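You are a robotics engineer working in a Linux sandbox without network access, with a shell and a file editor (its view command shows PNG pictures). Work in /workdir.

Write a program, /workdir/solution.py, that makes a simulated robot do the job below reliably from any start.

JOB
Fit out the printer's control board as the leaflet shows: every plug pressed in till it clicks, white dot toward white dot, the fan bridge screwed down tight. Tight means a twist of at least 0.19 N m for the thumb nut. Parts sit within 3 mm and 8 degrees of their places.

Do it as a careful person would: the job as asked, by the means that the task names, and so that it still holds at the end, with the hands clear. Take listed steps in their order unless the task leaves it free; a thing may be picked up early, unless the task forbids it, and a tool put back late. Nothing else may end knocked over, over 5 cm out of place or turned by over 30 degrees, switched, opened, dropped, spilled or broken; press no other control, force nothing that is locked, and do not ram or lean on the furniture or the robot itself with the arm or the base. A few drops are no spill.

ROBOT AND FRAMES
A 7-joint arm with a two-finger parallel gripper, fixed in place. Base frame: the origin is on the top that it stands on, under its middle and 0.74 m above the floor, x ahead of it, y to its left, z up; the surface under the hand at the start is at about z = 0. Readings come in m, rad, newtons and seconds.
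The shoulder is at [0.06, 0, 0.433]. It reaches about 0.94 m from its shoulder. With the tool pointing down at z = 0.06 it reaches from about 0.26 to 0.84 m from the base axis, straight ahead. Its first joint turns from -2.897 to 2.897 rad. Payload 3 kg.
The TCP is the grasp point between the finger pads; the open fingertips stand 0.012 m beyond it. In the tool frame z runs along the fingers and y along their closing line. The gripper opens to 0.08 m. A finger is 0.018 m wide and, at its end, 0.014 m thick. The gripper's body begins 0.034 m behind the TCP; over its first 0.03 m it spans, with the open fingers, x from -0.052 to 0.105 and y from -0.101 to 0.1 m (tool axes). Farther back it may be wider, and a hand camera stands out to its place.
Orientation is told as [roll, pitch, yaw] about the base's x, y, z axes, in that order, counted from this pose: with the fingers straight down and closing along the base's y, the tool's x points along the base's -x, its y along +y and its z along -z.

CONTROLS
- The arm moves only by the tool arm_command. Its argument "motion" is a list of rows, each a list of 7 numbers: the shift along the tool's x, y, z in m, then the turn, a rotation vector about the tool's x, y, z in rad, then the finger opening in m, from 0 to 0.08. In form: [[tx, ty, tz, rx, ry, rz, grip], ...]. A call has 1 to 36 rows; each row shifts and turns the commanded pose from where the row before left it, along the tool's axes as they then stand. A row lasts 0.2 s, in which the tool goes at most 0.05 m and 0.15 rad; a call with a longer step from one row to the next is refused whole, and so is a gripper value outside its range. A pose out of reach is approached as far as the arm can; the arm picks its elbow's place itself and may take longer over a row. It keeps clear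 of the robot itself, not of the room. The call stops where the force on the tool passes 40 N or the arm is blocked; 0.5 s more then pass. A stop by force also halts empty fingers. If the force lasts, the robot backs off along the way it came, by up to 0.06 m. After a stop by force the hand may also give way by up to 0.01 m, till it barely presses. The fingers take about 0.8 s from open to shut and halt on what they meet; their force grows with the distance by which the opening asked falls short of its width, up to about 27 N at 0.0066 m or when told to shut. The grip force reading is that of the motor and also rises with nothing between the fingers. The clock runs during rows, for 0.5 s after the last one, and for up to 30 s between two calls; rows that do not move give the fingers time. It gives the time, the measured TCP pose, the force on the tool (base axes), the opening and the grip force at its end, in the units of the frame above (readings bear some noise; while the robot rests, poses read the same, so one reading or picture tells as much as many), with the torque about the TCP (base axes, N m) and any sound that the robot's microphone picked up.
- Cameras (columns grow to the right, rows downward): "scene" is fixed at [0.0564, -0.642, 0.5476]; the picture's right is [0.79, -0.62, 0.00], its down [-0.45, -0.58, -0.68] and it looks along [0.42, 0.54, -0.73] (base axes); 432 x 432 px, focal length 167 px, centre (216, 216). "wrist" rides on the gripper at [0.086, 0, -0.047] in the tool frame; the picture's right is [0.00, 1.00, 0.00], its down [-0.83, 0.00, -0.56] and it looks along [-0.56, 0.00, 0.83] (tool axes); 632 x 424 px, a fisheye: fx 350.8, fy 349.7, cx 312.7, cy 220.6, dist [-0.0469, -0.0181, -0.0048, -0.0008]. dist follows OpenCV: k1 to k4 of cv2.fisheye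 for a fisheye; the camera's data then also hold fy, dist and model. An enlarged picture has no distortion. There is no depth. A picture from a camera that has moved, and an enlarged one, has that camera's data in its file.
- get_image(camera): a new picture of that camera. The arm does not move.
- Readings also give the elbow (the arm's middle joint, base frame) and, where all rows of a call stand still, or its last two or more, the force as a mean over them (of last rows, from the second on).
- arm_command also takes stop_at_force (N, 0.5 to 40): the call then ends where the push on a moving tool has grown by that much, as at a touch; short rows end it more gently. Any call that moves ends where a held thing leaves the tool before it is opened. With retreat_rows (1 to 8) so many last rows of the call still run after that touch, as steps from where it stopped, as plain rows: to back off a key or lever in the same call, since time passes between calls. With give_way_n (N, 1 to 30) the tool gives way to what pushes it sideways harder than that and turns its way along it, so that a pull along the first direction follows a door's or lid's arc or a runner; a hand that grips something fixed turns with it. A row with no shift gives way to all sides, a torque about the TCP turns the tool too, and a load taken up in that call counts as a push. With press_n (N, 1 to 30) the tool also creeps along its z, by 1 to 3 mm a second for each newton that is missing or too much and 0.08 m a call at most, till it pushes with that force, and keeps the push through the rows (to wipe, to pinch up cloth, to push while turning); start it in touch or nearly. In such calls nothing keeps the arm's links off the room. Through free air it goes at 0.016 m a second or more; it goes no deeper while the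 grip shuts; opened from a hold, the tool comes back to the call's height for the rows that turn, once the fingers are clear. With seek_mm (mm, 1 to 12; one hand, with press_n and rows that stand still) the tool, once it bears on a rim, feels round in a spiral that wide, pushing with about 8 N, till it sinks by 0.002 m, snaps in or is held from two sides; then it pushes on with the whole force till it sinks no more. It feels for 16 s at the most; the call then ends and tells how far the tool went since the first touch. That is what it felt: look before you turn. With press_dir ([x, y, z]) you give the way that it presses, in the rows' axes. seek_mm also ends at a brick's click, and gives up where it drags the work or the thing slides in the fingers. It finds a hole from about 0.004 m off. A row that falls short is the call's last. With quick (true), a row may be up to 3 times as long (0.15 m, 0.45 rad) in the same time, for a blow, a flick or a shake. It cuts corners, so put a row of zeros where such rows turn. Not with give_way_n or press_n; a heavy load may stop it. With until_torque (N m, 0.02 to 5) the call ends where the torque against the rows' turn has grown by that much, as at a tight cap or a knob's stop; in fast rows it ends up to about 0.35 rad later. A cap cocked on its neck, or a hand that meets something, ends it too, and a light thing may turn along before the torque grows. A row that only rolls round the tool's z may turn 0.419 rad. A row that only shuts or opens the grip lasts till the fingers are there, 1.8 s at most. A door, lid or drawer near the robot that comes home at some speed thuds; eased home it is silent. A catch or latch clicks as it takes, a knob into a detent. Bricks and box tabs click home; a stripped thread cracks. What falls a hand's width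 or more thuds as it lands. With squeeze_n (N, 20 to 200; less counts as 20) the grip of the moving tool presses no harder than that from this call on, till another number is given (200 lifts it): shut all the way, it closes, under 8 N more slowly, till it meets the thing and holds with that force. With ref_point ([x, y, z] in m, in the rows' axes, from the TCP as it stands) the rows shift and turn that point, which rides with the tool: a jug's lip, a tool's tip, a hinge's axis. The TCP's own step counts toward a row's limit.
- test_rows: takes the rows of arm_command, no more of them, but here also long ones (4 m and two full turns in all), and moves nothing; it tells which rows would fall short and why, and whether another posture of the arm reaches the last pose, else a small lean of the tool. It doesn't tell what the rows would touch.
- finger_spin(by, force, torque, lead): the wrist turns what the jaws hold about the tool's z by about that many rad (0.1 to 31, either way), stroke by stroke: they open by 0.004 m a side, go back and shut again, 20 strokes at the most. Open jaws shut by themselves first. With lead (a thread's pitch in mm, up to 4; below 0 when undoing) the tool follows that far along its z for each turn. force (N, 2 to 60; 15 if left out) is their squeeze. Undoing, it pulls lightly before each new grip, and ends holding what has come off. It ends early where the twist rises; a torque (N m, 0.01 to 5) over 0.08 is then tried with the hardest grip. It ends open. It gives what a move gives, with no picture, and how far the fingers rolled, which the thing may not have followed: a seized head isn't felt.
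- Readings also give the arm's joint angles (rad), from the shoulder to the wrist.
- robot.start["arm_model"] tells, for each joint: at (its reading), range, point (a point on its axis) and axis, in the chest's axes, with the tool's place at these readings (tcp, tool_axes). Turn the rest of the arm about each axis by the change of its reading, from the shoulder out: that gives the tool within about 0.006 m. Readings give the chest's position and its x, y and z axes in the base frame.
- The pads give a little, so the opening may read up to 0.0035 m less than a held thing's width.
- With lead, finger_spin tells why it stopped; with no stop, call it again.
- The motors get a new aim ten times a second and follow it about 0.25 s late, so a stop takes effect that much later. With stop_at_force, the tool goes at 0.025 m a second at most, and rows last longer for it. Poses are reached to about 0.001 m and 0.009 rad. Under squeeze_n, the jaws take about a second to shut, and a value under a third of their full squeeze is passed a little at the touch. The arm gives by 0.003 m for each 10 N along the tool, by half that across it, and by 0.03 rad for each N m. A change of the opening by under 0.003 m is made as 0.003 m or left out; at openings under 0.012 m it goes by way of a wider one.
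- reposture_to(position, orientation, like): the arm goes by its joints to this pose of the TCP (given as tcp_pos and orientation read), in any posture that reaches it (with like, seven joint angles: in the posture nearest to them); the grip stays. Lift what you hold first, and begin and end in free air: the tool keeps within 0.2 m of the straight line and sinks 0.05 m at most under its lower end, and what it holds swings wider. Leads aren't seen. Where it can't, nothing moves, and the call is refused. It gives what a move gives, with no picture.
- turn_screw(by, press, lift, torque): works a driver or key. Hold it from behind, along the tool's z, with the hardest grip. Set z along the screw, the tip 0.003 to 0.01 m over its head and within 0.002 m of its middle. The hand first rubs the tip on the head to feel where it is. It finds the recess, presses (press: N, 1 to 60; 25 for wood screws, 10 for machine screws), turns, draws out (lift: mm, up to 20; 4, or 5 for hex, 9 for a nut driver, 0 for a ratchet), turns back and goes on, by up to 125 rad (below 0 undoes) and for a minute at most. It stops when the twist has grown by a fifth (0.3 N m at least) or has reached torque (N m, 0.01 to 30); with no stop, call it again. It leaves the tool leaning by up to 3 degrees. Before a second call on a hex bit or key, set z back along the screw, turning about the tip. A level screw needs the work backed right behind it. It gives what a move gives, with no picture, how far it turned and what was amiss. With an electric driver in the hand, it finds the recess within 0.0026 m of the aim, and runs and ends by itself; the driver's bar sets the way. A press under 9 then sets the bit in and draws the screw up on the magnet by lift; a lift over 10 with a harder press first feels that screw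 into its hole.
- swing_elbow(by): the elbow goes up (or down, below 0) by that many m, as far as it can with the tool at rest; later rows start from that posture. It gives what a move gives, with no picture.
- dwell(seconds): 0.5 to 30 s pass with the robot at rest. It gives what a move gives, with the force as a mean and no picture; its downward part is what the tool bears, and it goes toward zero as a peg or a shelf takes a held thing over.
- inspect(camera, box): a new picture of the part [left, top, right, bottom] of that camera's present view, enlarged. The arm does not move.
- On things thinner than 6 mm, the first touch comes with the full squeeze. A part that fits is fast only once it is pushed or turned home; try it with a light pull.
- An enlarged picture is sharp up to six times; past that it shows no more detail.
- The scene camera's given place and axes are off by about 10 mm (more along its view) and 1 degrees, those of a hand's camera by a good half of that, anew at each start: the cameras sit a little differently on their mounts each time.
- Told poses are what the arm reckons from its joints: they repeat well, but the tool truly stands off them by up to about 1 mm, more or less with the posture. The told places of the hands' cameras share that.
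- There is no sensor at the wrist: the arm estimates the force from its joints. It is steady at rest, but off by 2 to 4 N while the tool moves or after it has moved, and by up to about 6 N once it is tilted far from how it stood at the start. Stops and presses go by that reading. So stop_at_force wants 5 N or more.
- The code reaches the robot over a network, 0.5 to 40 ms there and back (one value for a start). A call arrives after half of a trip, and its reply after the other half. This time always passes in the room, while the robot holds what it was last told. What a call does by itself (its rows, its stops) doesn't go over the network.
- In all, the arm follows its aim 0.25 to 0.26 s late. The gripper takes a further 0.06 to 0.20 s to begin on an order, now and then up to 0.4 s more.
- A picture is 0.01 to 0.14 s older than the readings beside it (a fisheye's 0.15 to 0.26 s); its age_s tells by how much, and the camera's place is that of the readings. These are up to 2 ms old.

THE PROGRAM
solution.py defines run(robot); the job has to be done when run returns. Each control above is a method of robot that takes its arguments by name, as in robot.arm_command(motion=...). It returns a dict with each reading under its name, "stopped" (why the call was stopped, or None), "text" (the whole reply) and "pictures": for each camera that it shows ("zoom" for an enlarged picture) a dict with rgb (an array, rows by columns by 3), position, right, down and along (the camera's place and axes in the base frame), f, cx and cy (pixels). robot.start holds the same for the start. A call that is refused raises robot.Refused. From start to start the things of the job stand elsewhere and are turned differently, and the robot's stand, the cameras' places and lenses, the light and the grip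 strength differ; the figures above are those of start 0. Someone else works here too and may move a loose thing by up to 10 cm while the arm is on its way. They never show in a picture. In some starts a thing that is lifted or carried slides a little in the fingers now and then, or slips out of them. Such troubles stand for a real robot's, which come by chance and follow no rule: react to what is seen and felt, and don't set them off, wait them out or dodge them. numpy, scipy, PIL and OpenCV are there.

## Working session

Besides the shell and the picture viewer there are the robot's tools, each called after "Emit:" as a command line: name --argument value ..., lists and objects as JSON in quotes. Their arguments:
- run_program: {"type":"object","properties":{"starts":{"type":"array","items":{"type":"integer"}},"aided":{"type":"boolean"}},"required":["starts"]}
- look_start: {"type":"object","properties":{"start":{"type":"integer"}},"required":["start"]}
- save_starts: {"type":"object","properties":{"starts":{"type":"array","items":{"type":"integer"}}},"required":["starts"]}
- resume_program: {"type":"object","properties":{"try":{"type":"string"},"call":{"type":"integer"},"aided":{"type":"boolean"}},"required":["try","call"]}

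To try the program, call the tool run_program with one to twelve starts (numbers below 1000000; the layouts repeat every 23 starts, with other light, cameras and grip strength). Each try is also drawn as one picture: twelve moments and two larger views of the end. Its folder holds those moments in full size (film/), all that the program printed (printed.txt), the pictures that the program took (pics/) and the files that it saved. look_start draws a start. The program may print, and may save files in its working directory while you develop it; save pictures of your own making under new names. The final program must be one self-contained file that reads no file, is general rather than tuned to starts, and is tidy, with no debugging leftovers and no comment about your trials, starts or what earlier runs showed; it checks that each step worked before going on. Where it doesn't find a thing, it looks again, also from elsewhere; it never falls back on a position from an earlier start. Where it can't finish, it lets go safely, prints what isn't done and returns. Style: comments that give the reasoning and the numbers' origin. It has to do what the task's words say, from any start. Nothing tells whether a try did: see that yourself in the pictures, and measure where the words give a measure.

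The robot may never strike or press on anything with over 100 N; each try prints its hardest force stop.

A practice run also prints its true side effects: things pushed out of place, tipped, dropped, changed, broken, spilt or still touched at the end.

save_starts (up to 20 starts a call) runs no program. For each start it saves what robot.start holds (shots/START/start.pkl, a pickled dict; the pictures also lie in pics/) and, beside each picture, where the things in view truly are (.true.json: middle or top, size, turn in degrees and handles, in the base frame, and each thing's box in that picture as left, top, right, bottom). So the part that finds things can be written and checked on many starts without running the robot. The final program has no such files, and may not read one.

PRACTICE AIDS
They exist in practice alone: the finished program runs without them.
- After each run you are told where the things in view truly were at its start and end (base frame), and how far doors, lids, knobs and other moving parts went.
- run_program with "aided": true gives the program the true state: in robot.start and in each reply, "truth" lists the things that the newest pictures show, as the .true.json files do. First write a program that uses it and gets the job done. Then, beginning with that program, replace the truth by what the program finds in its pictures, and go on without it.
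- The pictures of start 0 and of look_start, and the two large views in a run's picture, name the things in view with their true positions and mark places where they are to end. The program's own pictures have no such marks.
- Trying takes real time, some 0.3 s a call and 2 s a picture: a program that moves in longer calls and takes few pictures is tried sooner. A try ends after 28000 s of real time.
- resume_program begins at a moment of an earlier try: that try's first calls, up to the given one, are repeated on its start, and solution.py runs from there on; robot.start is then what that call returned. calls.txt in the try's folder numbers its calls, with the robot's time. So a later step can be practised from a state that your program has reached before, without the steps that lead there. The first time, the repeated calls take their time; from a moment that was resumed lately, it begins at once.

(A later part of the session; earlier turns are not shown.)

```bash
cd /workdir; cat src/p5_view.py src/p6_find.py
```

```text
# ----------------------------------------------------------------------------------------------
# Pictures, and fitting a shape's edges to them
# ----------------------------------------------------------------------------------------------

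class View:
    """A picture with its camera. `mount` corrects the told camera pose, `gains` its colours."""

    def __init__(self, picture, mount=np.eye(4), gains=None):
        self.rgb = np.ascontiguousarray(picture["rgb"], np.uint8)
        u, _, vt = np.linalg.svd(np.array([picture[k] for k in ("right", "down", "along")]).T)
        self.told = pose(u @ vt, 1000 * np.array(picture["position"]))
        self.f = np.array([picture["f"], picture.get("fy", picture["f"])])
        self.centre = np.array([picture["cx"], picture["cy"]])
        self.dist = picture.get("dist")
        self.screens = []           # (shape, pose) of things that may hide what is looked for
        self.backdrop = {}          # for a colour, the mask of where the bench itself has it
        self.gains = white_balance(self.rgb) if gains is None else gains
        burnt = cv2.inRange(self.rgb, (0, 0, 0), (244, 244, 244))[..., None] == 0     # gains would tint these
        self.smooth = cv2.GaussianBlur(np.where(burnt, self.rgb, self.rgb * self.gains), (0, 0), 0.7)
        self.size = np.array(self.rgb.shape[1::-1])
        self.remount(mount)

    def remount(self, mount):
        self.T = self.told @ mount
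        self.eye = self.T[:3, 3]

    def _stretch(self, angle):
        return 1 + sum(k * angle ** (2 * i + 2) for i, k in enumerate(self.dist))

    def project(self, points):
        q = (np.asarray(points) - self.eye) @ self.T[:3, :3]
        if self.dist is None:
            return self.centre + self.f * q[..., :2] / np.maximum(q[..., 2:], 1e-3)
        r = norm(q[..., :2], axis=-1, keepdims=True) + 1e-9
        angle = np.arctan2(r, q[..., 2:])
        return self.centre + self.f * q[..., :2] / r * angle * self._stretch(np.minimum(angle, 1.2))

    def rays(self, pixels):
        q = (np.asarray(pixels, float) - self.centre) / self.f
        depth = np.ones_like(q[..., :1])
        if self.dist is not None:
            angle = r = norm(q, axis=-1, keepdims=True) + 1e-9
            for _ in range(12):
                angle = r / self._stretch(np.minimum(angle, 1.2))
            q, depth = q / r * np.sin(angle), np.cos(angle)
        return unit(np.concatenate([q, depth], -1)) @ self.T[:3, :3].T

    def on_level(self, pixels, z):
        """Where the rays through these pixels meet the level z."""
        rays = self.rays(pixels)
        return self.eye + rays * (z - self.eye[2]) / np.minimum(rays[..., 2:], -1e-3)

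    def shows(self, points, border=3):
        """Which points are inside the picture and not behind a screen."""
        u = self.project(points)
        seen = ((u >= border) & (u < self.size - border)).all(-1)
        for shape, T in self.screens:
            back = inverse(T)
            seen[seen] = ~shape.hides(apply(back, points[seen]), apply(back, self.eye))
        return seen

    def shadow(self, shape, T, grown=0):
        """Mask of the pixels that the shape covers, grown by so many pixels."""
        mask = np.zeros(self.size[::-1], np.uint8)
        for span in shape.spans:
            corners = apply(T, shape.corners[span])
            # Points between the corners too, as the fisheye bends straight edges.
            between = [corners + share * (corners[:, None] - corners) for share in (0.15, 0.3, 0.5)]
            points = np.reshape(between, (-1, 3)) if len(corners) <= 8 else corners
            points = points[(points - self.eye) @ self.T[:3, 2] > 5]
            if len(points) > 2:
                polygon = cv2.convexHull(self.project(points).round().astype(np.int32))
                cv2.fillConvexPoly(mask, polygon, 1)
                cv2.polylines(mask, [polygon], True, 1, 1 + 2 * grown)
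        return mask > 0

    def open(self):
        """Mask of the pixels that no screen covers, within the lens's circle."""
        mask = np.ones(self.size[::-1], bool)
        if self.dist is not None:
            rows, columns = np.indices(mask.shape)
            mask = np.hypot(columns - self.centre[0], rows - self.centre[1]) < 0.95 * self.f[0]
        for shape, T in self.screens:
            mask &= ~self.shadow(shape, T, 3)
        return mask

    def masks(self):
        return colour_masks(self.smooth)

    def votes(self, points, colour):
        """For each point: 1 where the picture has that colour, -1 where another, 0 where unseen."""
        pixels = self.project(points).round()
        inside = np.clip(pixels, 0, self.size - 1).astype(int)
        at = inside[..., 1], inside[..., 0]
        return ((pixels == inside).all(-1) & self.open[at]) * (2 * self.masks[colour][at].astype(np.int8) - 1)

    def tensor(self):
        """Colour gradient products (xx, xy, yy), in units of the picture's grain."""
        # The root lets edges between dark faces count about as much as bright ones.
        image = cv2.GaussianBlur(np.sqrt(self.rgb.astype(np.float32) + 12), (0, 0), 0.9)
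        gx, gy = cv2.Sobel(image, cv2.CV_32F, 1, 0), cv2.Sobel(image, cv2.CV_32F, 0, 1)
        add = np.ones((1, 3), np.float32)
        products = cv2.merge([cv2.transform(p, add) for p in (gx * gx, gx * gy, gy * gy)])
        grain = np.percentile(products[::5, ::5, 0] + products[::5, ::5, 2], 40)
        return products / np.float32(grain + 0.03)

    def edges_near(self, pixels, normals, sigma):
        """Along each normal: the offset of the picture's edge nearby, and how sure it is (0..1)."""
        reach = int(2.5 * sigma) + 2
        offsets = np.arange(-reach, reach + 1, dtype=np.float32)
        normals = normals.astype(np.float32)
        grid = pixels[:, None].astype(np.float32) + offsets[:, None] * normals[:, None]
        xx, xy, yy = cv2.split(cv2.remap(self.tensor, grid, None, cv2.INTER_LINEAR))
        nx, ny = normals[:, :1], normals[:, 1:]
        across = np.maximum(nx * nx * xx + 2 * nx * ny * xy + ny * ny * yy, 0)
        # An edge that runs over 25 degrees off the model's counts for nothing.
        power = np.maximum(across - 4.6 * (xx + yy - across), 0)[:, 1:-1]
        r = np.sqrt(across)
        left, here, right = r[:, :-2], r[:, 1:-1], r[:, 2:]
        peak = (here >= left) & (here > right)
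        at = offsets[1:-1] + peak * 0.5 * (right - left) / np.maximum(2 * here - left - right, 1e-6)
        weight = peak * power / (power + 12) * np.exp(-0.5 * (at / sigma) ** 2)
        sharpened = weight * weight
        return (sharpened * at).sum(1) / (sharpened.sum(1) + 1e-9), weight.max(1)


def shown_edges(shape, T, view):
    eye = apply(inverse(T), view.eye)
    index = shape.facing_edges(eye)
    index = index[view.shows(apply(T, shape.points[index]))]
    return index[~shape.hides(shape.points[index], eye)]


def match_edges(shape, T, view, index, sigma):
    """Look for the edge samples `index` within about sigma mm of where the pose T puts them.

    Gives their places, the direction across each edge as the camera sees it, how far along that
    direction the picture has the edge (mm), and how sure that is.
    """
    points = apply(T, shape.points[index])
    sight = points - view.eye
    across = unit(np.cross(sight, shape.tangents[index] @ T[:3, :3].T))
    pixels = view.project(points)
    normals = unit(across @ view.T[:3, :2])
    scale = np.maximum(((view.project(points + 0.1 * across) - pixels) * normals).sum(1) * 10, 0.1)
    offset, sure = view.edges_near(pixels, normals, max(1.0, sigma * float(np.median(scale))))
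    return points, across, offset / scale, sure


def slide(shape, T, view, reach, depth=0):
    """Shift T to where most of its edges show: up to `reach` mm across the line of sight, `depth` along it."""
    index = shown_edges(shape, T, view)
    if len(index) < 12:
        return T
    index = index[::1 + len(index) // 200]
    points = apply(T, shape.points[index])
    nx, ny = unit(np.cross(points - view.eye, shape.tangents[index] @ T[:3, :3].T) @ view.T[:3, :2]).T
    sight = swing(Z, points.mean(0) - view.eye)
    pixels = view.project(points)
    rates = view.project(points + sight.T[:, None]) - pixels
    steps = np.linspace(-reach, reach, 31)
    shifts = np.array(list(itertools.product(steps, steps, np.unique(np.linspace(-depth, depth, 7)))))
    grid = (pixels + np.tensordot(shifts, rates, 1)).astype(np.float32)
    pitch = norm(rates[0], axis=1).mean() * reach / 15
    strength = view.tensor[..., :1] + view.tensor[..., 2:]
    field = cv2.GaussianBlur(view.tensor / (strength + 25), (0, 0), max(0.5, 0.6 * pitch))
    xx, xy, yy = cv2.split(cv2.remap(field, grid, None, cv2.INTER_LINEAR))
    across = xx @ (nx * nx) + 2 * xy @ (nx * ny) + yy @ (ny * ny)
    return shifted(T, sight @ shifts[(2 * across - (xx + yy).sum(1)).argmax()])


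def fit(shape, T, views, sigmas, prior=None):
    """Move the pose T till the shape's edges lie on those of the pictures.

    The search narrows through `sigmas` (mm). `prior` is a pose and a 6x6 weight that holds the
    fit to it where the pictures tell little. Each camera but the last may shift a little, as told
    places scatter by some 0.3 mm. Gives the pose and the share of edges found.
    """
    size = 3 + 3 * len(views)
    slips, score = np.zeros((len(views), 3)), 0.0
    for i, sigma in enumerate(sigmas):
        if i % 3 == 0:
            shown = [shown_edges(shape, T, view) for view in views]
        H, g, found = np.zeros((size + 3, size + 3)), np.zeros(size + 3), []
        for k, (view, index) in enumerate(zip(views, shown)):
            if len(index):
                points, across, offset, sure = match_edges(shape, shifted(T, slips[k]), view, index, sigma)
                J = np.c_[across, np.cross(points - T[:3, 3], across), across]
                columns = np.r_[0:6, 6 + 3 * k:9 + 3 * k]
                H[np.ix_(columns, columns)] += J.T @ (J * sure[:, None])
                g[columns] += J.T @ (sure * offset)
                found.append(sure)
        if sum(map(len, found)) < 12:
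            return T, 0.0
        H[6:, 6:] += 8 * np.eye(size - 3)
        g[6:] -= 8 * slips.ravel()
        if prior:
            H[:6, :6] += prior[1]
            g[:6] += prior[1] @ step_between(T, prior[0])
        # While matches are loose, damping keeps the badly seen directions from running away.
        H[:6, :6] += np.diag([1, 1, 1, 100, 100, 100]) * (0.01 + 2 * min(sigma, 1) ** 2)
        step = np.linalg.solve(H[:size, :size], g[:size])
        T, score = nudged(T, step[:6]), float(np.concatenate(found).mean())
        slips[:-1] += step[6:].reshape(-1, 3)
    return T, score
# ----------------------------------------------------------------------------------------------
# Colours, and finding a part's pose with no first guess
# ----------------------------------------------------------------------------------------------

# Hue (degrees), its tolerance and the least saturation of the colours, once the picture is
# balanced so that the table has TABLE_COLOUR. The table has the heat sinks' hue, but is paler.
TABLE_COLOUR = np.array([100.0, 121, 142])
HUES = {"blue": (220, 18, 0.52), "purple": (272, 26, 0.3), "yellow": (47, 15, 0.32),
        "orange": (20, 11, 0.35), "red": (353, 15, 0.22), "green": (128, 22, 0.2),
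        "teal": (177, 13, 0.3), "pcb": (138, 32, 0.2)}


def white_balance(rgb):
    """A camera's colour gains, from a wide picture: the table is the bluest large thing in it."""
    pixels = cv2.blur(np.array(rgb, np.float32), (3, 3))[::3, ::3].reshape(-1, 3)
    pixels = pixels[pixels.min(1) > 35]
    blueness = pixels[:, 2] / pixels[:, 0]
    table = np.median(pixels[abs(np.log(blueness / np.percentile(blueness, 90))) < 0.12], axis=0)
    return (TABLE_COLOUR / table * table[1] / TABLE_COLOUR[1]).astype(np.float32)


def colour_masks(rgb):
    """Masks of the named colours in a balanced picture."""
    rgb = rgb.astype(np.float32) + 0.5
    hue, saturation, value = cv2.split(cv2.cvtColor(rgb, cv2.COLOR_RGB2HSV))
    tinted = value * saturation > 11
    masks = {name: (abs((hue - middle + 180) % 360 - 180) < span) & (saturation > least) & tinted
             for name, (middle, span, least) in HUES.items()}
    plain = ~np.any(list(masks.values()), axis=0)
    masks["table"] = plain & (rgb[..., 2] > 1.15 * rgb[..., 0]) & (abs(hue - 208) < 30) & (value > 32)
    masks["black"] = plain & ~masks["table"] & (value < 95)
    masks["white"] = plain & ~masks["table"] & (value > 65)
    return masks


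def place_flat(views, tests, low, high, frame=np.eye(4)):
    """Where a large thing stands: the pose on the table that best passes colour tests.

    A test is (points, colour, weight); x, y and the turn are tried between `low` and `high` in
    `frame`, at random and then ever nearer the best. Gives the pose and its score.
    """
    def score(trials):
        R, total = frame[:3, :3] @ spin_z(np.radians(trials[:, 2])), 0
        for points, colour, weight in tests:
            points = points @ R.transpose(0, 2, 1) + apply(frame, trials * [1, 1, 0])[:, None]
            votes = sum(view.votes(points, colour) for view in views)
            total = total + weight * (votes > 0).mean(1)
        return total

    random = np.random.default_rng(0)
    trials, spread = random.uniform(low, high, (12000, 3)), (np.array(high) - low) / 25
    for _ in range(7):
        best = trials[np.argsort(-score(trials))[:60]]
        trials = np.vstack([best, np.repeat(best, 15, axis=0) + random.normal(size=(900, 3)) * spread])
        spread = spread * 0.6
    return frame @ pose(about(Z, best[0, 2]), best[0] * [1, 1, 0]), score(best[:1])[0]


def rim(w, d, z, count=7):
    """Points round a w by d rectangle."""
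    corners = outline(w, d)
    return stack(*[(corners + share * (np.roll(corners, 1, 0) - corners), z) for share in np.arange(count) / count])


def sight_board(views, near, within):
    tests = [(np.vstack([rim(205, 125, 10, 5), rim(120, 20, 10, 3)]), "pcb", 0.6), (rim(240, 160, 5, 5), "pcb", -0.2),
             (rim(290, 205, 0, 5), "table", 0.2)]
    return place_flat(views, tests, (*(near[:2] - within), 0), (*(near[:2] + within), 180))


def sight_leaflet(views, board):
    def face(half, shares):
        return np.array([share * LEAFLET_RIDGE + x * X for x in half for share in shares])

    inside = np.vstack([face(np.linspace(-200, 200, 13), [0.015, 0.07]), face((-202, -185, 185, 202), (0.15, 0.3, 0.5))])
    outside = np.vstack([face(np.linspace(-200, 200, 13), [0]) - 5 * Y, face((-217, 217), (0.02, 0.08, 0.15, 0.25))])
    tests = [(inside, "white", 0.3), (inside, "table", -0.7), (outside, "table", 0.7)]
    return place_flat(views, tests, (-300, 90, -45), (300, 400, 45), level(board))


def sight_holder(views, board, side):
    inside = np.vstack([rim(180, 120, 6), rim(140, 90, 6, 3)])
    tests = [(inside, "white", 0.6), (inside, "table", -0.6), (rim(198, 138, 0), "table", 0.4)]
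    return place_flat(views, tests, (side * 290 - 110, -160, -40), (side * 290 + 110, 160, 40), level(board))


def sphere(n):
    """n directions spread evenly."""
    z = 1 - (2 * np.arange(n) + 1) / n
    a = np.arange(n) * math.pi * (3 - math.sqrt(5))
    return np.c_[np.sqrt(1 - z * z) * np.cos(a), np.sqrt(1 - z * z) * np.sin(a), z]


@functools.cache
class Gallery:
    """Small colour-label pictures of a shape from all sides, centred on its main colour."""

    SIZE = 40

    def __init__(self, kind):
        self.shape = shape = kind.shape
        main = kind.main
        self.colours = sorted(set(shape.colours) - {"any"}, key=lambda name: (name != main, name))
        self.pitch = 1.2 * norm(shape.high - shape.low) / self.SIZE
        steps = (np.arange(self.SIZE) - (self.SIZE - 1) / 2) * self.pitch
        self.grid = np.stack([*np.meshgrid(steps, steps), np.zeros((self.SIZE,) * 2)], -1).reshape(-1, 3)
        self.sides = [swing(Z, direction) for direction in sphere(260)]
        self.anchors, pictures = [], []
        for R in self.sides:
            anchor = shape.middle
            for _ in range(2):
                origins = anchor + self.grid @ R.T
                labels = self.labels(origins, np.tile(R[:, 2], (len(origins), 1)))
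                centred, anchor = anchor, origins[labels[0]].mean(0) if labels[0].any() else anchor
            self.anchors.append(centred)
            pictures.append(labels.ravel())
        self.pictures = np.array(pictures, np.float32)

    def labels(self, origins, directions):
        names = np.array(self.shape.colours + [""])[self.shape.first_hit(origins, directions)]
        return np.array([names == name for name in self.colours])

    def sampled(self, view, points):
        """The view's colours at these points, like labels(); a half where it may be the bench that shows."""
        column, row = np.clip(view.project(points).round(), 0, view.size - 1).astype(int).reshape(-1, self.SIZE ** 2, 2).T
        seen = np.stack([view.masks[name][row, column].T for name in self.colours], 1).astype(np.float32)
        if self.colours[0] in view.backdrop:
            seen[:, 0] *= 1 - 0.5 * view.backdrop[self.colours[0]][row, column].T
        return seen

    def guesses(self, view, centre, count):
        """The most different poses that explain the blob of the main colour round `centre`."""
        frames = [swing(Z, centre - view.eye) @ about(Z, a) for a in range(0, 360, 8)]
        seen = self.sampled(view, centre + np.array([self.grid @ F.T for F in frames]))
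        weight = np.where(np.arange(len(self.colours)) == 0, 1, 0.6)[:, None].astype(np.float32)
        scores = self.pictures @ ((seen - np.float32(0.5)) * weight).reshape(len(frames), -1).T
        found = []
        for flat in np.argsort(-scores, axis=None)[:600]:
            i, j = divmod(flat, len(frames))
            R = frames[j] @ self.sides[i].T
            if all(np.trace(R.T @ T[:3, :3]) < 1 + 2 * math.cos(math.radians(22)) for T in found):
                found.append(pose(R, centre - R @ self.anchors[i]))
                if len(found) == count:
                    break
        return found

    def agreement(self, T, view):
        """How well the shape at T explains the view's colours (0..1)."""
        centre = apply(T, self.shape.middle)
        points = centre + self.grid @ swing(Z, centre - view.eye).T
        shown = view.shows(points)
        want = self.labels(apply(inverse(T), points), unit(points - view.eye) @ T[:3, :3]) & shown
        seen = self.sampled(view, points)[0] * shown
        return (want * seen).sum() / max((want.any(0) | (seen[0] == 1)).sum(), 1)


def mark_seen(kind, T, view):
    """1 if the part's white dot shows where the pose T puts it, -1 if it ought to but doesn't, else 0."""
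    if kind.mark is None:
        return 0
    mark = T @ kind.mark
    spot = apply(mark, [0.2 * Z])
    if (unit(view.eye - spot[0]) @ mark[:3, 2] < 0.25 or not view.shows(spot)[0]
            or kind.shape.hides(apply(inverse(T), spot), apply(inverse(T), view.eye))[0]):
        return 0
    points = apply(mark, stack((circle(0.7, sides=12), 0), (circle(2.4, sides=12), 0)))
    palest = cv2.remap(view.smooth, view.project(points)[None].astype(np.float32), None, cv2.INTER_LINEAR)[0].min(1)
    return 1 if np.median(palest[:12]) > 1.25 * np.median(palest[12:]) + 8 else -1


COARSE, FINE = (1.5, 1.2, 1, 0.8, 0.6, 0.5), (0.5, 0.4, 0.3, 0.2, 0.15, 0.15)


def rated_fit(kind, T, view, sigmas, hold=0.02):
    """Fit a part, and rate it by its edges, its colours and its dot: about 1.5 for a sure match."""
    T, edges = fit(kind.shape, T, [view], sigmas, (T, np.diag([1, 1, 1, 100, 100, 100]) * hold))
    return edges + Gallery(kind).agreement(T, view) + 0.08 * mark_seen(kind, T, view), T


def best_first(results):
    return sorted(results, key=lambda result: -result[0])


def right_way_round(kind, rating, T, view):
    """Only small things tell a plug's sides apart, so its other turns get a trial of their own."""
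    turns = () if kind.mark is None else (90, 180, 270) if kind is GREEN else (180,)
    return best_first([(rating, T)] + [rated_fit(kind, T @ pose(about(Z, a)), view, COARSE[1:] + FINE) for a in turns])[0]


def plain_pose(kind, T):
    """Of a round part's equal poses, the one whose x axis is most nearly up; a spacer is never upside down."""
    if kind is SPACER and T[2, 2] < 0:
        T = T @ pose(about(X, 180), kind.height * Z)
    return T @ pose(about(Z, heading(T[2]))) if kind.round else T


def grounded(kind, T, eye, floor):
    """T moved along the line of sight till the part rests at the height `floor`."""
    sight = apply(T, kind.shape.middle) - eye
    return shifted(T, sight * (floor - apply(T, kind.shape.corners)[:, 2].min()) / sight[2])


def recognise(kind, view, point, floor):
    """Rating and pose of the best match of this kind near a point, resting at about the height `floor`."""
    mask = view.masks[kind.main] & ~view.backdrop.get(kind.main, np.False_)
    rows, columns = np.nonzero(mask[::3, ::3])
    sight = unit(point - view.eye)
    rays = view.rays(3 * np.c_[columns, rows])
    spots = view.eye + rays * norm(point - view.eye) / (rays @ sight)[:, None]
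    spots = spots[view.shows(spots)]
    for _ in range(3):
        near = norm(spots - point, axis=1) < 1.1 * kind.radius
        if near.sum() < 10:
            return 0.0, None
        point = spots[near].mean(0)
    guesses = [grounded(kind, T, view.eye, floor) for T in Gallery(kind).guesses(view, point, 4 if kind.round else 9)]
    if kind.round:
        guesses.append(slide(kind.shape, grounded(kind, pose(p=point - kind.shape.middle), view.eye, floor), view, 10))
    results = best_first(rated_fit(kind, T, view, COARSE) for T in guesses)
    results = best_first(rated_fit(kind, T, view, FINE) for _, T in results[:3])
    return right_way_round(kind, *results[0], view)
```

```bash
cd /workdir; cat src/p7_arm.py src/p9_plan.py
```

```text
# ----------------------------------------------------------------------------------------------
# Moving the arm and taking pictures
# ----------------------------------------------------------------------------------------------

CAMERA = pose(turn((-0.4682, -0.4686, 1.5196)), (85.8, -0.23, -46.6))    # as told, in the tool frame
CARRY_HEIGHT = 68   # under the hand and its load: the posts, the tallest things on the board, reach 55
TOUCH = 7.0         # N; the force reading is off by up to 4 N in motion
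GIVE = 0.33         # mm by which the arm gives for each newton
SHARPEST = 6.0      # enlargement beyond which no more detail shows


class Mishap(Exception):
    """A step did not work out; the caller looks at what is there now and plans again."""


class NoWay(Mishap):
    """There is no clear way to a pose; nothing has moved."""


class Lost(Mishap):
    """A part can't be found."""


class Arm:
    def __init__(self, robot):
        self.robot = robot
        self.reading = robot.start
        self.aim = self.pose                # the commanded pose, from which rows count
        self.grip = min(self.width, 80)     # the commanded opening
        self.load = np.zeros((0, 16))       # boxes of what is held, in the tool frame
        self.mount = np.eye(4)
        self.heard = ""
        self.obstacles = lambda: np.vstack([TABLE, STAND])
        self.wide = View(robot.start["pictures"]["wrist"])

    @property
    def pose(self):
        roll, pitch, yaw = self.reading["orientation"]
        return pose(turn(yaw * Z) @ turn(pitch * Y) @ turn(roll * X) @ FINGERS_DOWN,
                    1000 * np.array(self.reading["tcp_pos"]))

    @property
    def joints(self):
        return np.array(self.reading["joint angles"])

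    @property
    def width(self):
        return 1000 * self.reading["width"]

    @property
    def force(self):
        return np.array(self.reading["contact_force"])

    def call(self, control, **arguments):
        """Run a control that moves; gives why it stopped early, or None."""
        try:
            self.reading = getattr(self.robot, control)(**arguments)
        except self.robot.Refused as refusal:
            self.aim = self.pose
            raise Mishap(f"refused: {refusal}") from None
        self.heard += str(self.reading.get("heard") or "")
        stopped = self.reading["stopped"]
        if stopped:
            self.aim = self.pose
            if "left the tool" in stopped:
                raise Mishap(stopped)
        return stopped

    def line(self, goal, step=25.0, **options):
        """Move straight to the pose `goal`, `step` mm a row."""
        distance, angle = apart(self.aim, goal)
        n = min(36, max(1, math.ceil(distance / step), math.ceil(angle / 7)))
        shift = (goal[:3, 3] - self.aim[:3, 3]) / n
        spin = turn_vector(self.aim[:3, :3].T @ goal[:3, :3]) / n
        rows = [[*(shift @ self.aim[:3, :3] @ turn(i * spin) / 1000), *spin, self.grip / 1000] for i in range(n)]
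        self.aim = goal
        stopped = self.call("arm_command", motion=np.array(rows).tolist(), **options)
        if apart(self.pose, self.aim)[0] > 4 + GIVE * norm(self.force):
            self.aim, stopped = self.pose, "the arm fell short"
        return stopped

    def shift(self, by, step=25.0, **options):
        return self.line(shifted(self.aim, by), step, **options)

    def feel(self, goal, step=4.0):
        """Move to `goal`, or till something is touched; gives the height left. A stop is tried twice."""
        for _ in range(2):
            if not self.line(goal, step, stop_at_force=TOUCH) or self.pose[2, 3] < goal[2, 3] + 4:
                break
            step = min(step, 2.0)
        return self.pose[2, 3] - goal[2, 3]

    def press(self, force, **options):
        """Press straight down with that force for two seconds."""
        if not self.rest(10, press_n=force, press_dir=(-self.aim[2, :3]).tolist(), **options):
            self.aim = shifted(self.pose, -GIVE * self.force[2] * Z)

    def over(self, tool):
        """The pose straight over `tool` at which the hand and its load pass over all parts."""
        return shifted(tool, max(CARRY_HEIGHT - lowest(placed(self.body(), tool), Z), 12) * Z)

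    def rest(self, rows=1, **options):
        return self.call("arm_command", motion=[[0, 0, 0, 0, 0, 0, float(self.grip) / 1000]] * rows, **options)

    def set_grip(self, opening):
        if abs(opening - self.grip) > 0.1:
            self.grip = opening
            self.rest()

    def body(self, opening=None):
        """Boxes of all that rides with the tool."""
        return np.vstack([HAND, fingers(max(self.grip, self.width) if opening is None else opening), self.load])

    def best_posture(self, T, obstacles, near=None, pull=0.25):
        """The easiest posture for T whose forearm is clear, and its cost; or (None, inf)."""
        options = postures(T)
        near = self.joints if near is None else near
        costs = strain(options) + pull * norm(options - near, axis=1)
        for i in np.argsort(costs)[:40:8]:
            if gap(forearm(options[i])[1], obstacles, 5) > 0:
                return options[i], costs[i]
        return None, math.inf

    def _leg_ok(self, a, b, body, obstacles, room):
        """Whether the joint-space line from a to b is clear and stays near the tool's straight line."""
        n = max(3, math.ceil(abs(b - a).max() / 0.05))
        start, end = forward(a)[0][:3, 3], forward(b)[0][:3, 3]
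        for share in sorted(np.arange(1, n + 1) / n, key=lambda s: (s * 4) % 1):
            T, links = forearm(a + share * (b - a))
            bulge = norm(T[:3, 3] - start - share * (end - start))
            if bulge > (70 if len(self.load) else 150) or T[2, 3] < min(start[2], end[2]) - (40 if T[2, 3] > 110 else 8):
                return False
            if gap(np.vstack([placed(body, T), links]), obstacles, room) < room:
                return False
        return True

    def _legs(self, a, b, check, depth):
        """Postures that lead from a to b, halving the way and pulling its middle onto the line."""
        if check(a, b):
            return [b]
        if depth == 0:
            return None
        middle = (a + b) / 2
        ends = np.array([forward(q)[0][:3, 3] - SHOULDER for q in (a, b)])
        point = ends.mean(0)
        point[:2] *= max(1, min(norm(ends[:, :2], axis=1).mean(), 330) / norm(point[:2]))   # round the trunk
        options = postures(pose(forward(middle)[0][:3, :3], point + SHOULDER + 5 * depth * Z))
        if len(options) and abs(options - middle).max(1).min() < 0.8:
            middle = options[norm(options - middle, axis=1).argmin()]
        first = self._legs(a, middle, check, depth - 1)
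        second = first and self._legs(middle, b, check, depth - 1)
        return first + second if second else None

    def route(self, start, goal):
        """The lowest clear list of postures from `start` to `goal`, over the top of all parts; or None."""
        body, obstacles = self.body(), self.obstacles()

        def room(q):
            T, links = forearm(q)
            return gap(np.vstack([placed(body, T), links]), obstacles)

        def raised(q, height):
            T = forward(q)[0]
            out = (T[:3, 3] - SHOULDER) * [1, 1, 0]
            rise = max(0, height - lowest(placed(body, T), Z))
            inward = np.clip(norm(out) - np.clip(norm(out), 350, 650), -rise, rise) * min(1, height / 200)
            options = postures(shifted(T, rise * Z - inward * unit(out)))
            return options[norm(options - q, axis=1).argmin()] if rise > 4 and len(options) else q

        for height, depth in ((CARRY_HEIGHT, 3), (110, 2), (170, 3), (260, 3), (380, 3)):
            stops, path = [start, raised(start, height), raised(goal, height), goal], []
            for a, b in zip(stops, stops[1:]):
                if a is not b:
                    least = min(room(a), room(b))
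                    least = min(8, 0.6 * least, least) - 1
                    legs = self._legs(a, b, lambda p, q: self._leg_ok(p, q, body, obstacles, least), depth)
                    if legs is None:
                        break
                    path += legs
            else:
                return path
        return None

    def travel(self, goal, posture=None):
        """Go to the pose `goal` through free air."""
        if posture is None:
            posture = self.best_posture(goal, self.obstacles())[0]
        path = posture is not None and self.route(self.joints, posture)
        if not path:
            raise NoWay("no clear way to the next pose")
        self.follow(path, goal)

    def follow(self, path, goal):
        """Go through these postures to `goal`. A load goes in short legs, which are slower."""
        stops = [self.joints]
        for q in path:
            n = math.ceil(apart(forward(stops[-1])[0], forward(q)[0])[0] / 75 + 0.01) if len(self.load) else 1
            stops += list(np.linspace(stops[-1], q, n + 1)[1:])
        for q in stops[1:]:
            self.aim = goal if q is stops[-1] else forward(q)[0]
            R = self.aim[:3, :3] @ FINGERS_DOWN
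            angles = [math.atan2(R[2, 1], R[2, 2]), -math.asin(np.clip(R[2, 0], -1, 1)), math.atan2(R[1, 0], R[0, 0])]
            stopped = self.call("reposture_to", position=(self.aim[:3, 3] / 1000).tolist(), orientation=angles, like=q.tolist())
            if stopped:
                raise Mishap(stopped)

    def sight(self, tool=None):
        """The wrist camera at this tool pose, as a view that is good for its geometry only."""
        view = copy.copy(self.wide)
        view.told = (self.pose if tool is None else tool) @ CAMERA
        view.remount(self.mount)
        return view

    def picture(self, points=None):
        """The wrist camera's whole picture, or an enlarged one that takes in these points."""
        if points is None:
            picture = self.robot.get_image(camera="wrist")["pictures"]["wrist"]
        else:
            pixels, size = self.sight().project(points), self.wide.size
            middle = np.clip((pixels.min(0) + pixels.max(0)) / 2, 20, size - 20)
            half = max(np.ptp(pixels, axis=0).max() / 2, 0.42 * size[0] / SHARPEST)
            window = np.r_[np.maximum(middle - half, 0), np.minimum(middle + half, size)].round().astype(int)
            picture = self.robot.inspect(camera="wrist", box=window.tolist())["pictures"]["zoom"]
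        view = View(picture, self.mount, self.wide.gains)
        view.screens = [(finger_shape(round(self.width)), self.pose)]
        return view
# ----------------------------------------------------------------------------------------------
# Choosing how to take a part and where to put it.
#
# Most plugs lie on their side. Near the table the hand can lean by some 47 degrees one way and
# 37 the other, which is nearly a quarter turn: enough to stand a plug on the table, from where it
# is taken again from above. A fuse can't stand, so it goes straight into its socket, leaning.
# A part that lies awkwardly is first laid down in the open, or just shifted there with any grip.
# ----------------------------------------------------------------------------------------------

CLOSINGS = (about(Z, 90) @ FINGERS_DOWN, FINGERS_DOWN, about(X, 90) @ FINGERS_DOWN)     # along the part's x, y, z
FLIPS = (np.eye(3), about(Z, 180))
FIT, STAND_UP, LAY, SHIFT = "fit", "stand", "lay", "shift"
CLEAR = 1.0         # the least planned gap: about the accuracy of the arm


@functools.cache
def profile(kind, axis):
    """The part as seen along a closing axis: points 0.8 mm apart, and where its two sides lie at each."""
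    steps, R = np.arange(-26, 26.1, 0.8), CLOSINGS[axis]
    points = np.array([(u, 0, w) for u in steps for w in steps]) @ R.T + kind.shape.middle
    enter, leave = kind.shape.crossings(points, np.tile(R[:, 1], (len(points), 1)))
    hit = leave > enter
    keep = hit.any(1)
    return points[keep], np.where(hit, enter, np.inf).min(1)[keep], np.where(hit, leave, -np.inf).max(1)[keep]


@functools.cache
def grips(kind, axis, tilt):
    """Where fingers from this direction hold a part: the TCP in its frame, the width, the pads' area in touch."""
    points, near, far = profile(kind, axis)
    R = CLOSINGS[axis] @ about(Y, tilt)
    x, _, z = ((points - kind.shape.middle) @ R).T.astype(np.float32)
    places = np.array([(u, 0, z.min() - TIP + depth) for u in np.arange(-15, 15.1, 1.5) for depth in range(2, 22)], np.float32)
    ahead = z - places[:, 2:]
    inside = np.minimum(FINGER_HALF - abs(x - places[:, :1]), TIP - ahead)
    # The jaws stop on the widest thing that they might meet, and hold where both of them touch.
    low = np.where(inside > -1.2, near, np.inf).min(1, keepdims=True)
    high = np.where(inside > -1.2, far, -np.inf).max(1, keepdims=True)
    area = 0.64 * ((inside > 0.5) & (ahead > -4.7) & (near < low + 0.25) & (far > high - 0.25)).sum(1)
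    good = area > 6
    places, low, high = places[good], low[good], high[good]
    return kind.shape.middle + (places + (low + high) / 2 * Y) @ R.T, (high - low)[:, 0].astype(float), area[good]


def leaning(kind, up, fingers_along, lean):
    """The part on the level z = 0 with its side `up` on top, tipped by `lean` degrees to right the hand."""
    R = swing(up, Z)
    R = about(unit(np.cross(R @ fingers_along, -Z)), lean) @ R
    return pose(R, -(kind.shape.corners @ R[2]).min() * Z)


class Move:
    """A way to take a part (`grasp`, the tool in its frame) and to let it go (`rest`, as leaning() gives it)."""

    def __init__(self, purpose, up, taken, grasp, width, lean, cost):
        self.purpose, self.up, self.grasp, self.width, self.lean, self.cost = purpose, up, grasp, width, lean, cost
        self.tool = taken @ grasp
        self.opening = self.posture = self.goal = self.goal_posture = None


class Planner:
    """Plans the next move of a part toward the pose `slot`, or with `aside` out of the way."""

    def __init__(self, bench, part, slot, aside=False):
        self.bench, self.arm, self.part, self.kind = bench, bench.arm, part, part.kind
        self.slot, self.aside = slot, aside
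        self.may_shift = aside or not part.moves       # once in the open, a part gains little by another place
        self.obstacles = bench.obstacles(but=part)

    def square_grips(self):
        """Grips on two opposite faces: (the part's pose, the tool's axes and places in it, widths, costs)."""
        kind, T = self.kind, self.part.T
        poses = [T @ pose(about(Z, a)) for a in range(0, 180, 15)] if kind.round and abs(T[2, 2]) > 0.9 else [T]
        axes = (1,) if kind.round or kind is BRIDGE else range(3)
        for T, axis, tilt, flip in itertools.product(poses, axes, range(0, 360, 3), FLIPS):
            R = CLOSINGS[axis] @ about(Y, tilt) @ flip
            tool_up = T[2, :3] @ R
            if tool_up[2] < -0.45 and abs(tool_up[1]) < 0.5:
                places, widths, areas = grips(kind, axis, tilt)
                # A firm hold is wanted, about the middle of the pads and no deeper than it need be.
                beside, _, ahead = ((kind.shape.middle - places) @ R).T
                yield T, R, places, widths, 60 / areas + 0.02 * abs(beside) - 0.02 * ahead

    def rough_grips(self):
        """Level grips round the part's middle at any angle to its faces, like square_grips()."""
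        shape, T = self.kind.shape, self.part.T
        offsets = np.array([(u, 0, w) for u in range(-8, 9, 2) for w in range(-12, 3, 2)], float)
        for yaw, pitch in itertools.product(range(0, 360, 12), range(-48, 49, 12)):
            R = T[:3, :3].T @ about(Z, yaw) @ about(Y, pitch) @ FINGERS_DOWN
            across = (shape.corners - shape.middle) @ R[:, 1]
            places = shape.middle + (offsets + (across.min() + across.max()) / 2 * Y) @ R.T
            costs = 0.3 * np.ptp(across) + 0.03 * offsets[:, 0] ** 2 + 0.03 * (offsets[:, 2] + 3) ** 2
            if np.ptp(across) < 60:
                yield T, R, places, np.full(len(places), np.ptp(across)), costs

    def leans(self, purpose, up, limit, R, places, width):
        """For each finger place, the least lean at which the part can be set down with the hand clear."""
        ground = -self.slot[2, 3] if purpose is FIT else 0
        spare = 5.3 if purpose is FIT and self.kind is NUT else CLEAR     # so that turning fingers pass over the fans
        needed = np.full(len(places), np.inf)
        for lean in range(limit, -1, -1):
            rest = leaning(self.kind, up, R[:, 2], lean)
            height, tool_up = apply(rest, places)[:, 2], rest[2, :3] @ R
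            needed[(height + lowest(HAND, tool_up) > ground + 2 * CLEAR)
                   & (height + lowest(fingers(width), tool_up) > spare)] = lean
        return needed

    def purposes(self, R):
        """What a square grip from this direction may serve for: (purpose, side on top, most lean, cost)."""
        kind, slant, moves = self.kind, angle_between(R[:, 2], -Z), self.part.moves
        upright = self.part.T[2, 2] > 0.9
        if not self.aside and (slant < 7 or (slant < 55 and not kind.lean)):
            yield FIT, Z, 0 if slant < 7 else 14, 0.25 * min(slant, 6) + 0.02 * slant
        if slant < 75 and (self.may_shift if upright else kind.lean):
            yield STAND_UP, Z, kind.lean, 5 + 0.01 * slant + 5 * (not kind.lean)
        for up in (X, -X):
            if angle_between(R[:, 2], -up) < 65 and not upright and kind is not BRIDGE:
                yield LAY, up, 14, 10 + 0.02 * angle_between(R[:, 2], -up) + 4 * moves

    def candidates(self):
        """Lists of moves, one for each direction and purpose, that keep the hand above the ground."""
        uses = [(grip, self.purposes(grip[1])) for grip in self.square_grips()]
        if self.may_shift:
            uses += [(grip, [(SHIFT, self.part.T[2, :3], 14, 11)]) for grip in self.rough_grips()]
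        for (T, R, places, widths, costs), purposes in uses:
            tcps = apply(T, places)
            tips = tcps[:, None] + stack((outline(2 * FINGER_HALF, widths.max(initial=0) + 30), TIP)) @ (T[:3, :3] @ R).T
            free = ((tips[..., 2] - self.bench.floor_at(tips)).min(1) > CLEAR) & (tcps[:, 2] + lowest(HAND, T[2, :3] @ R) > CLEAR)
            if free.any():
                failures = sum(norm(tool[:3, 3] - self.part.middle) < 25 and apart(tool, T @ pose(R))[1] < 20
                               for tool in self.bench.failed_grips)
                for purpose, up, limit, cost in purposes:
                    yield costs[free] + cost + 3 * failures, (purpose, up, limit, T, R, places[free], widths[free])

    def can_take(self, move):
        """Find an opening with which the fingers get down round the part."""
        own = self.part.boxes
        for h in (0, 30, 60):       # the robot's plate and the leaflet overhang the table
            if gap(placed(HAND, shifted(move.tool, h * Z)), np.vstack([self.obstacles, own]), CLEAR) < CLEAR:
                return False
        for margin, cost in ((8, 0), (5, 0.3), (3, 1)):
            move.opening = min(move.width + 2 * margin, 80)
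            if gap(placed(fingers(move.opening, move.width), move.tool), self.obstacles, CLEAR) >= CLEAR:
                way = np.vstack([placed(fingers(move.opening), shifted(move.tool, h * Z)) for h in (0, 7, 15, 25)])
                if gap(way, np.vstack([self.obstacles, own]), CLEAR) > 0.5 * CLEAR:
                    move.cost += cost
                    return True
        return False

    def room_at(self, move, goal):
        """The hand's gap to everything when the part is at `goal` and the fingers open to let go."""
        return gap(placed(np.vstack([HAND, fingers(move.width + 6, move.width)]), goal @ move.grasp), self.obstacles, 3)

    def can_fit(self, move, short=0.0):
        """Find the turn and the least lean with which the hand gets the part to its place, or that much short of it."""
        options = []
        for a in self.kind.turns[::3 if self.kind.round else 1]:
            for lean in range(move.lean, 15 if move.grasp[2, 2] > -0.99 else 1, 2):
                goal = self.slot @ pose(about(Z, a)) @ leaning(self.kind, Z, move.grasp[:3, 2], lean)
                room = self.room_at(move, shifted(goal, short * Z))
                if room >= CLEAR:
                    posture, cost = self.arm.best_posture(goal @ move.grasp, self.obstacles, move.posture, 0.1)
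                    options.append((cost + 0.4 * (3 - room) + 3 * (lean ** 2 - move.lean ** 2) / 225, lean, goal, posture))
                    break
        if options:
            cost, move.lean, move.goal, move.goal_posture = min(options, key=lambda option: option[0])
            move.cost += cost
        return move.goal_posture is not None

    def can_set_down(self, move):
        """Find a bare spot near by, and a turn, for setting the part on the table."""
        rest, best = leaning(self.kind, move.up, move.grasp[:3, 2], move.lean), math.inf
        grasps = [move.grasp]
        if move.purpose is LAY:     # it is to be taken next with the hand leaning far over its top end
            grasps.append(pose(about(Z, heading(move.up)) @ about(Y, 42) @ FINGERS_DOWN @ FLIPS[1],
                               12 * move.up + self.kind.height * Z))
        hand = np.vstack([self.kind.boxes, *[placed(np.vstack([HAND, fingers(move.width + 16)]), grasp) for grasp in grasps]])
        for spot in self.bench.bare_spots(self.part, self.slot[:3, 3], 130 * self.aside):
            for a in range(0, 360, 20):
                goal = pose(about(Z, a), spot) @ rest
                if gap(placed(hand, goal), self.obstacles[len(TABLE):], 10) < 10:
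                    continue
                posture, cost = self.arm.best_posture(goal @ move.grasp, self.obstacles, move.posture, 0.15)
                if cost < best and move.purpose is LAY:
                    cost += self.arm.best_posture(goal @ grasps[1], self.obstacles, posture, 0.15)[1]
                if cost < best:
                    best, move.goal, move.goal_posture = cost, goal, posture
            if best < 0.8:
                break
            best -= 0.04        # each farther spot has to be better by that much
        return move.goal is not None

    def first_workable(self, costs, purpose, up, limit, T, R, places, widths):
        """The cheapest of these finger places that the arm reaches and that collides with nothing."""
        leans = self.leans(purpose, up, limit, R, places, widths.max())
        costs = costs + 3 * (leans / (limit + 1)) ** 2
        strays = abs(norm((apply(T, places) - SHOULDER)[:, :2], axis=1) - 500)      # from the middle of the reach
        for _ in range(16):
            i = costs.argmin()
            if costs[i] == math.inf:
                break
            move = Move(purpose, up, T, pose(R, places[i]), widths[i], int(leans[i]), costs[i])
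            costs[norm(places - places[i], axis=1) < 2.5] = math.inf
            if self.can_take(move):
                move.posture, effort = self.arm.best_posture(move.tool, self.obstacles, pull=0.15)
                move.cost += effort
                if move.posture is None:
                    costs[strays > strays[i] - 3] = math.inf
                elif purpose is not FIT or self.can_fit(move):
                    return move
        return None

    def moves(self):
        """Workable moves, the best first."""
        found = []
        for costs, details in sorted(self.candidates(), key=lambda item: item[0].min()) + [(None, None)]:
            found.sort(key=lambda move: move.cost)
            while found and (costs is None or found[0].cost < costs.min() + 0.5):
                move = found.pop(0)
                if move.purpose is FIT or self.can_set_down(move):
                    yield move
            move = costs is not None and self.first_workable(costs, *details)
            found += [move] if move else []

    def way_out(self, grasp, width):
        """A move that puts the part, held as it is, on the table: upright if it can be, else with the hand straight."""
        for purpose, up, limit in ((STAND_UP, Z, self.kind.lean), (SHIFT, -grasp[:3, 2], 0)):
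            lean = self.leans(purpose, up, limit, grasp[:3, :3], grasp[None, :3, 3], width)[0]
            move = Move(purpose, up, self.part.T, grasp, width, min(lean, limit), 0)
            if (lean <= limit or purpose is SHIFT) and self.can_set_down(move):
                return move
        raise Mishap("there is no room to put the part down")
```

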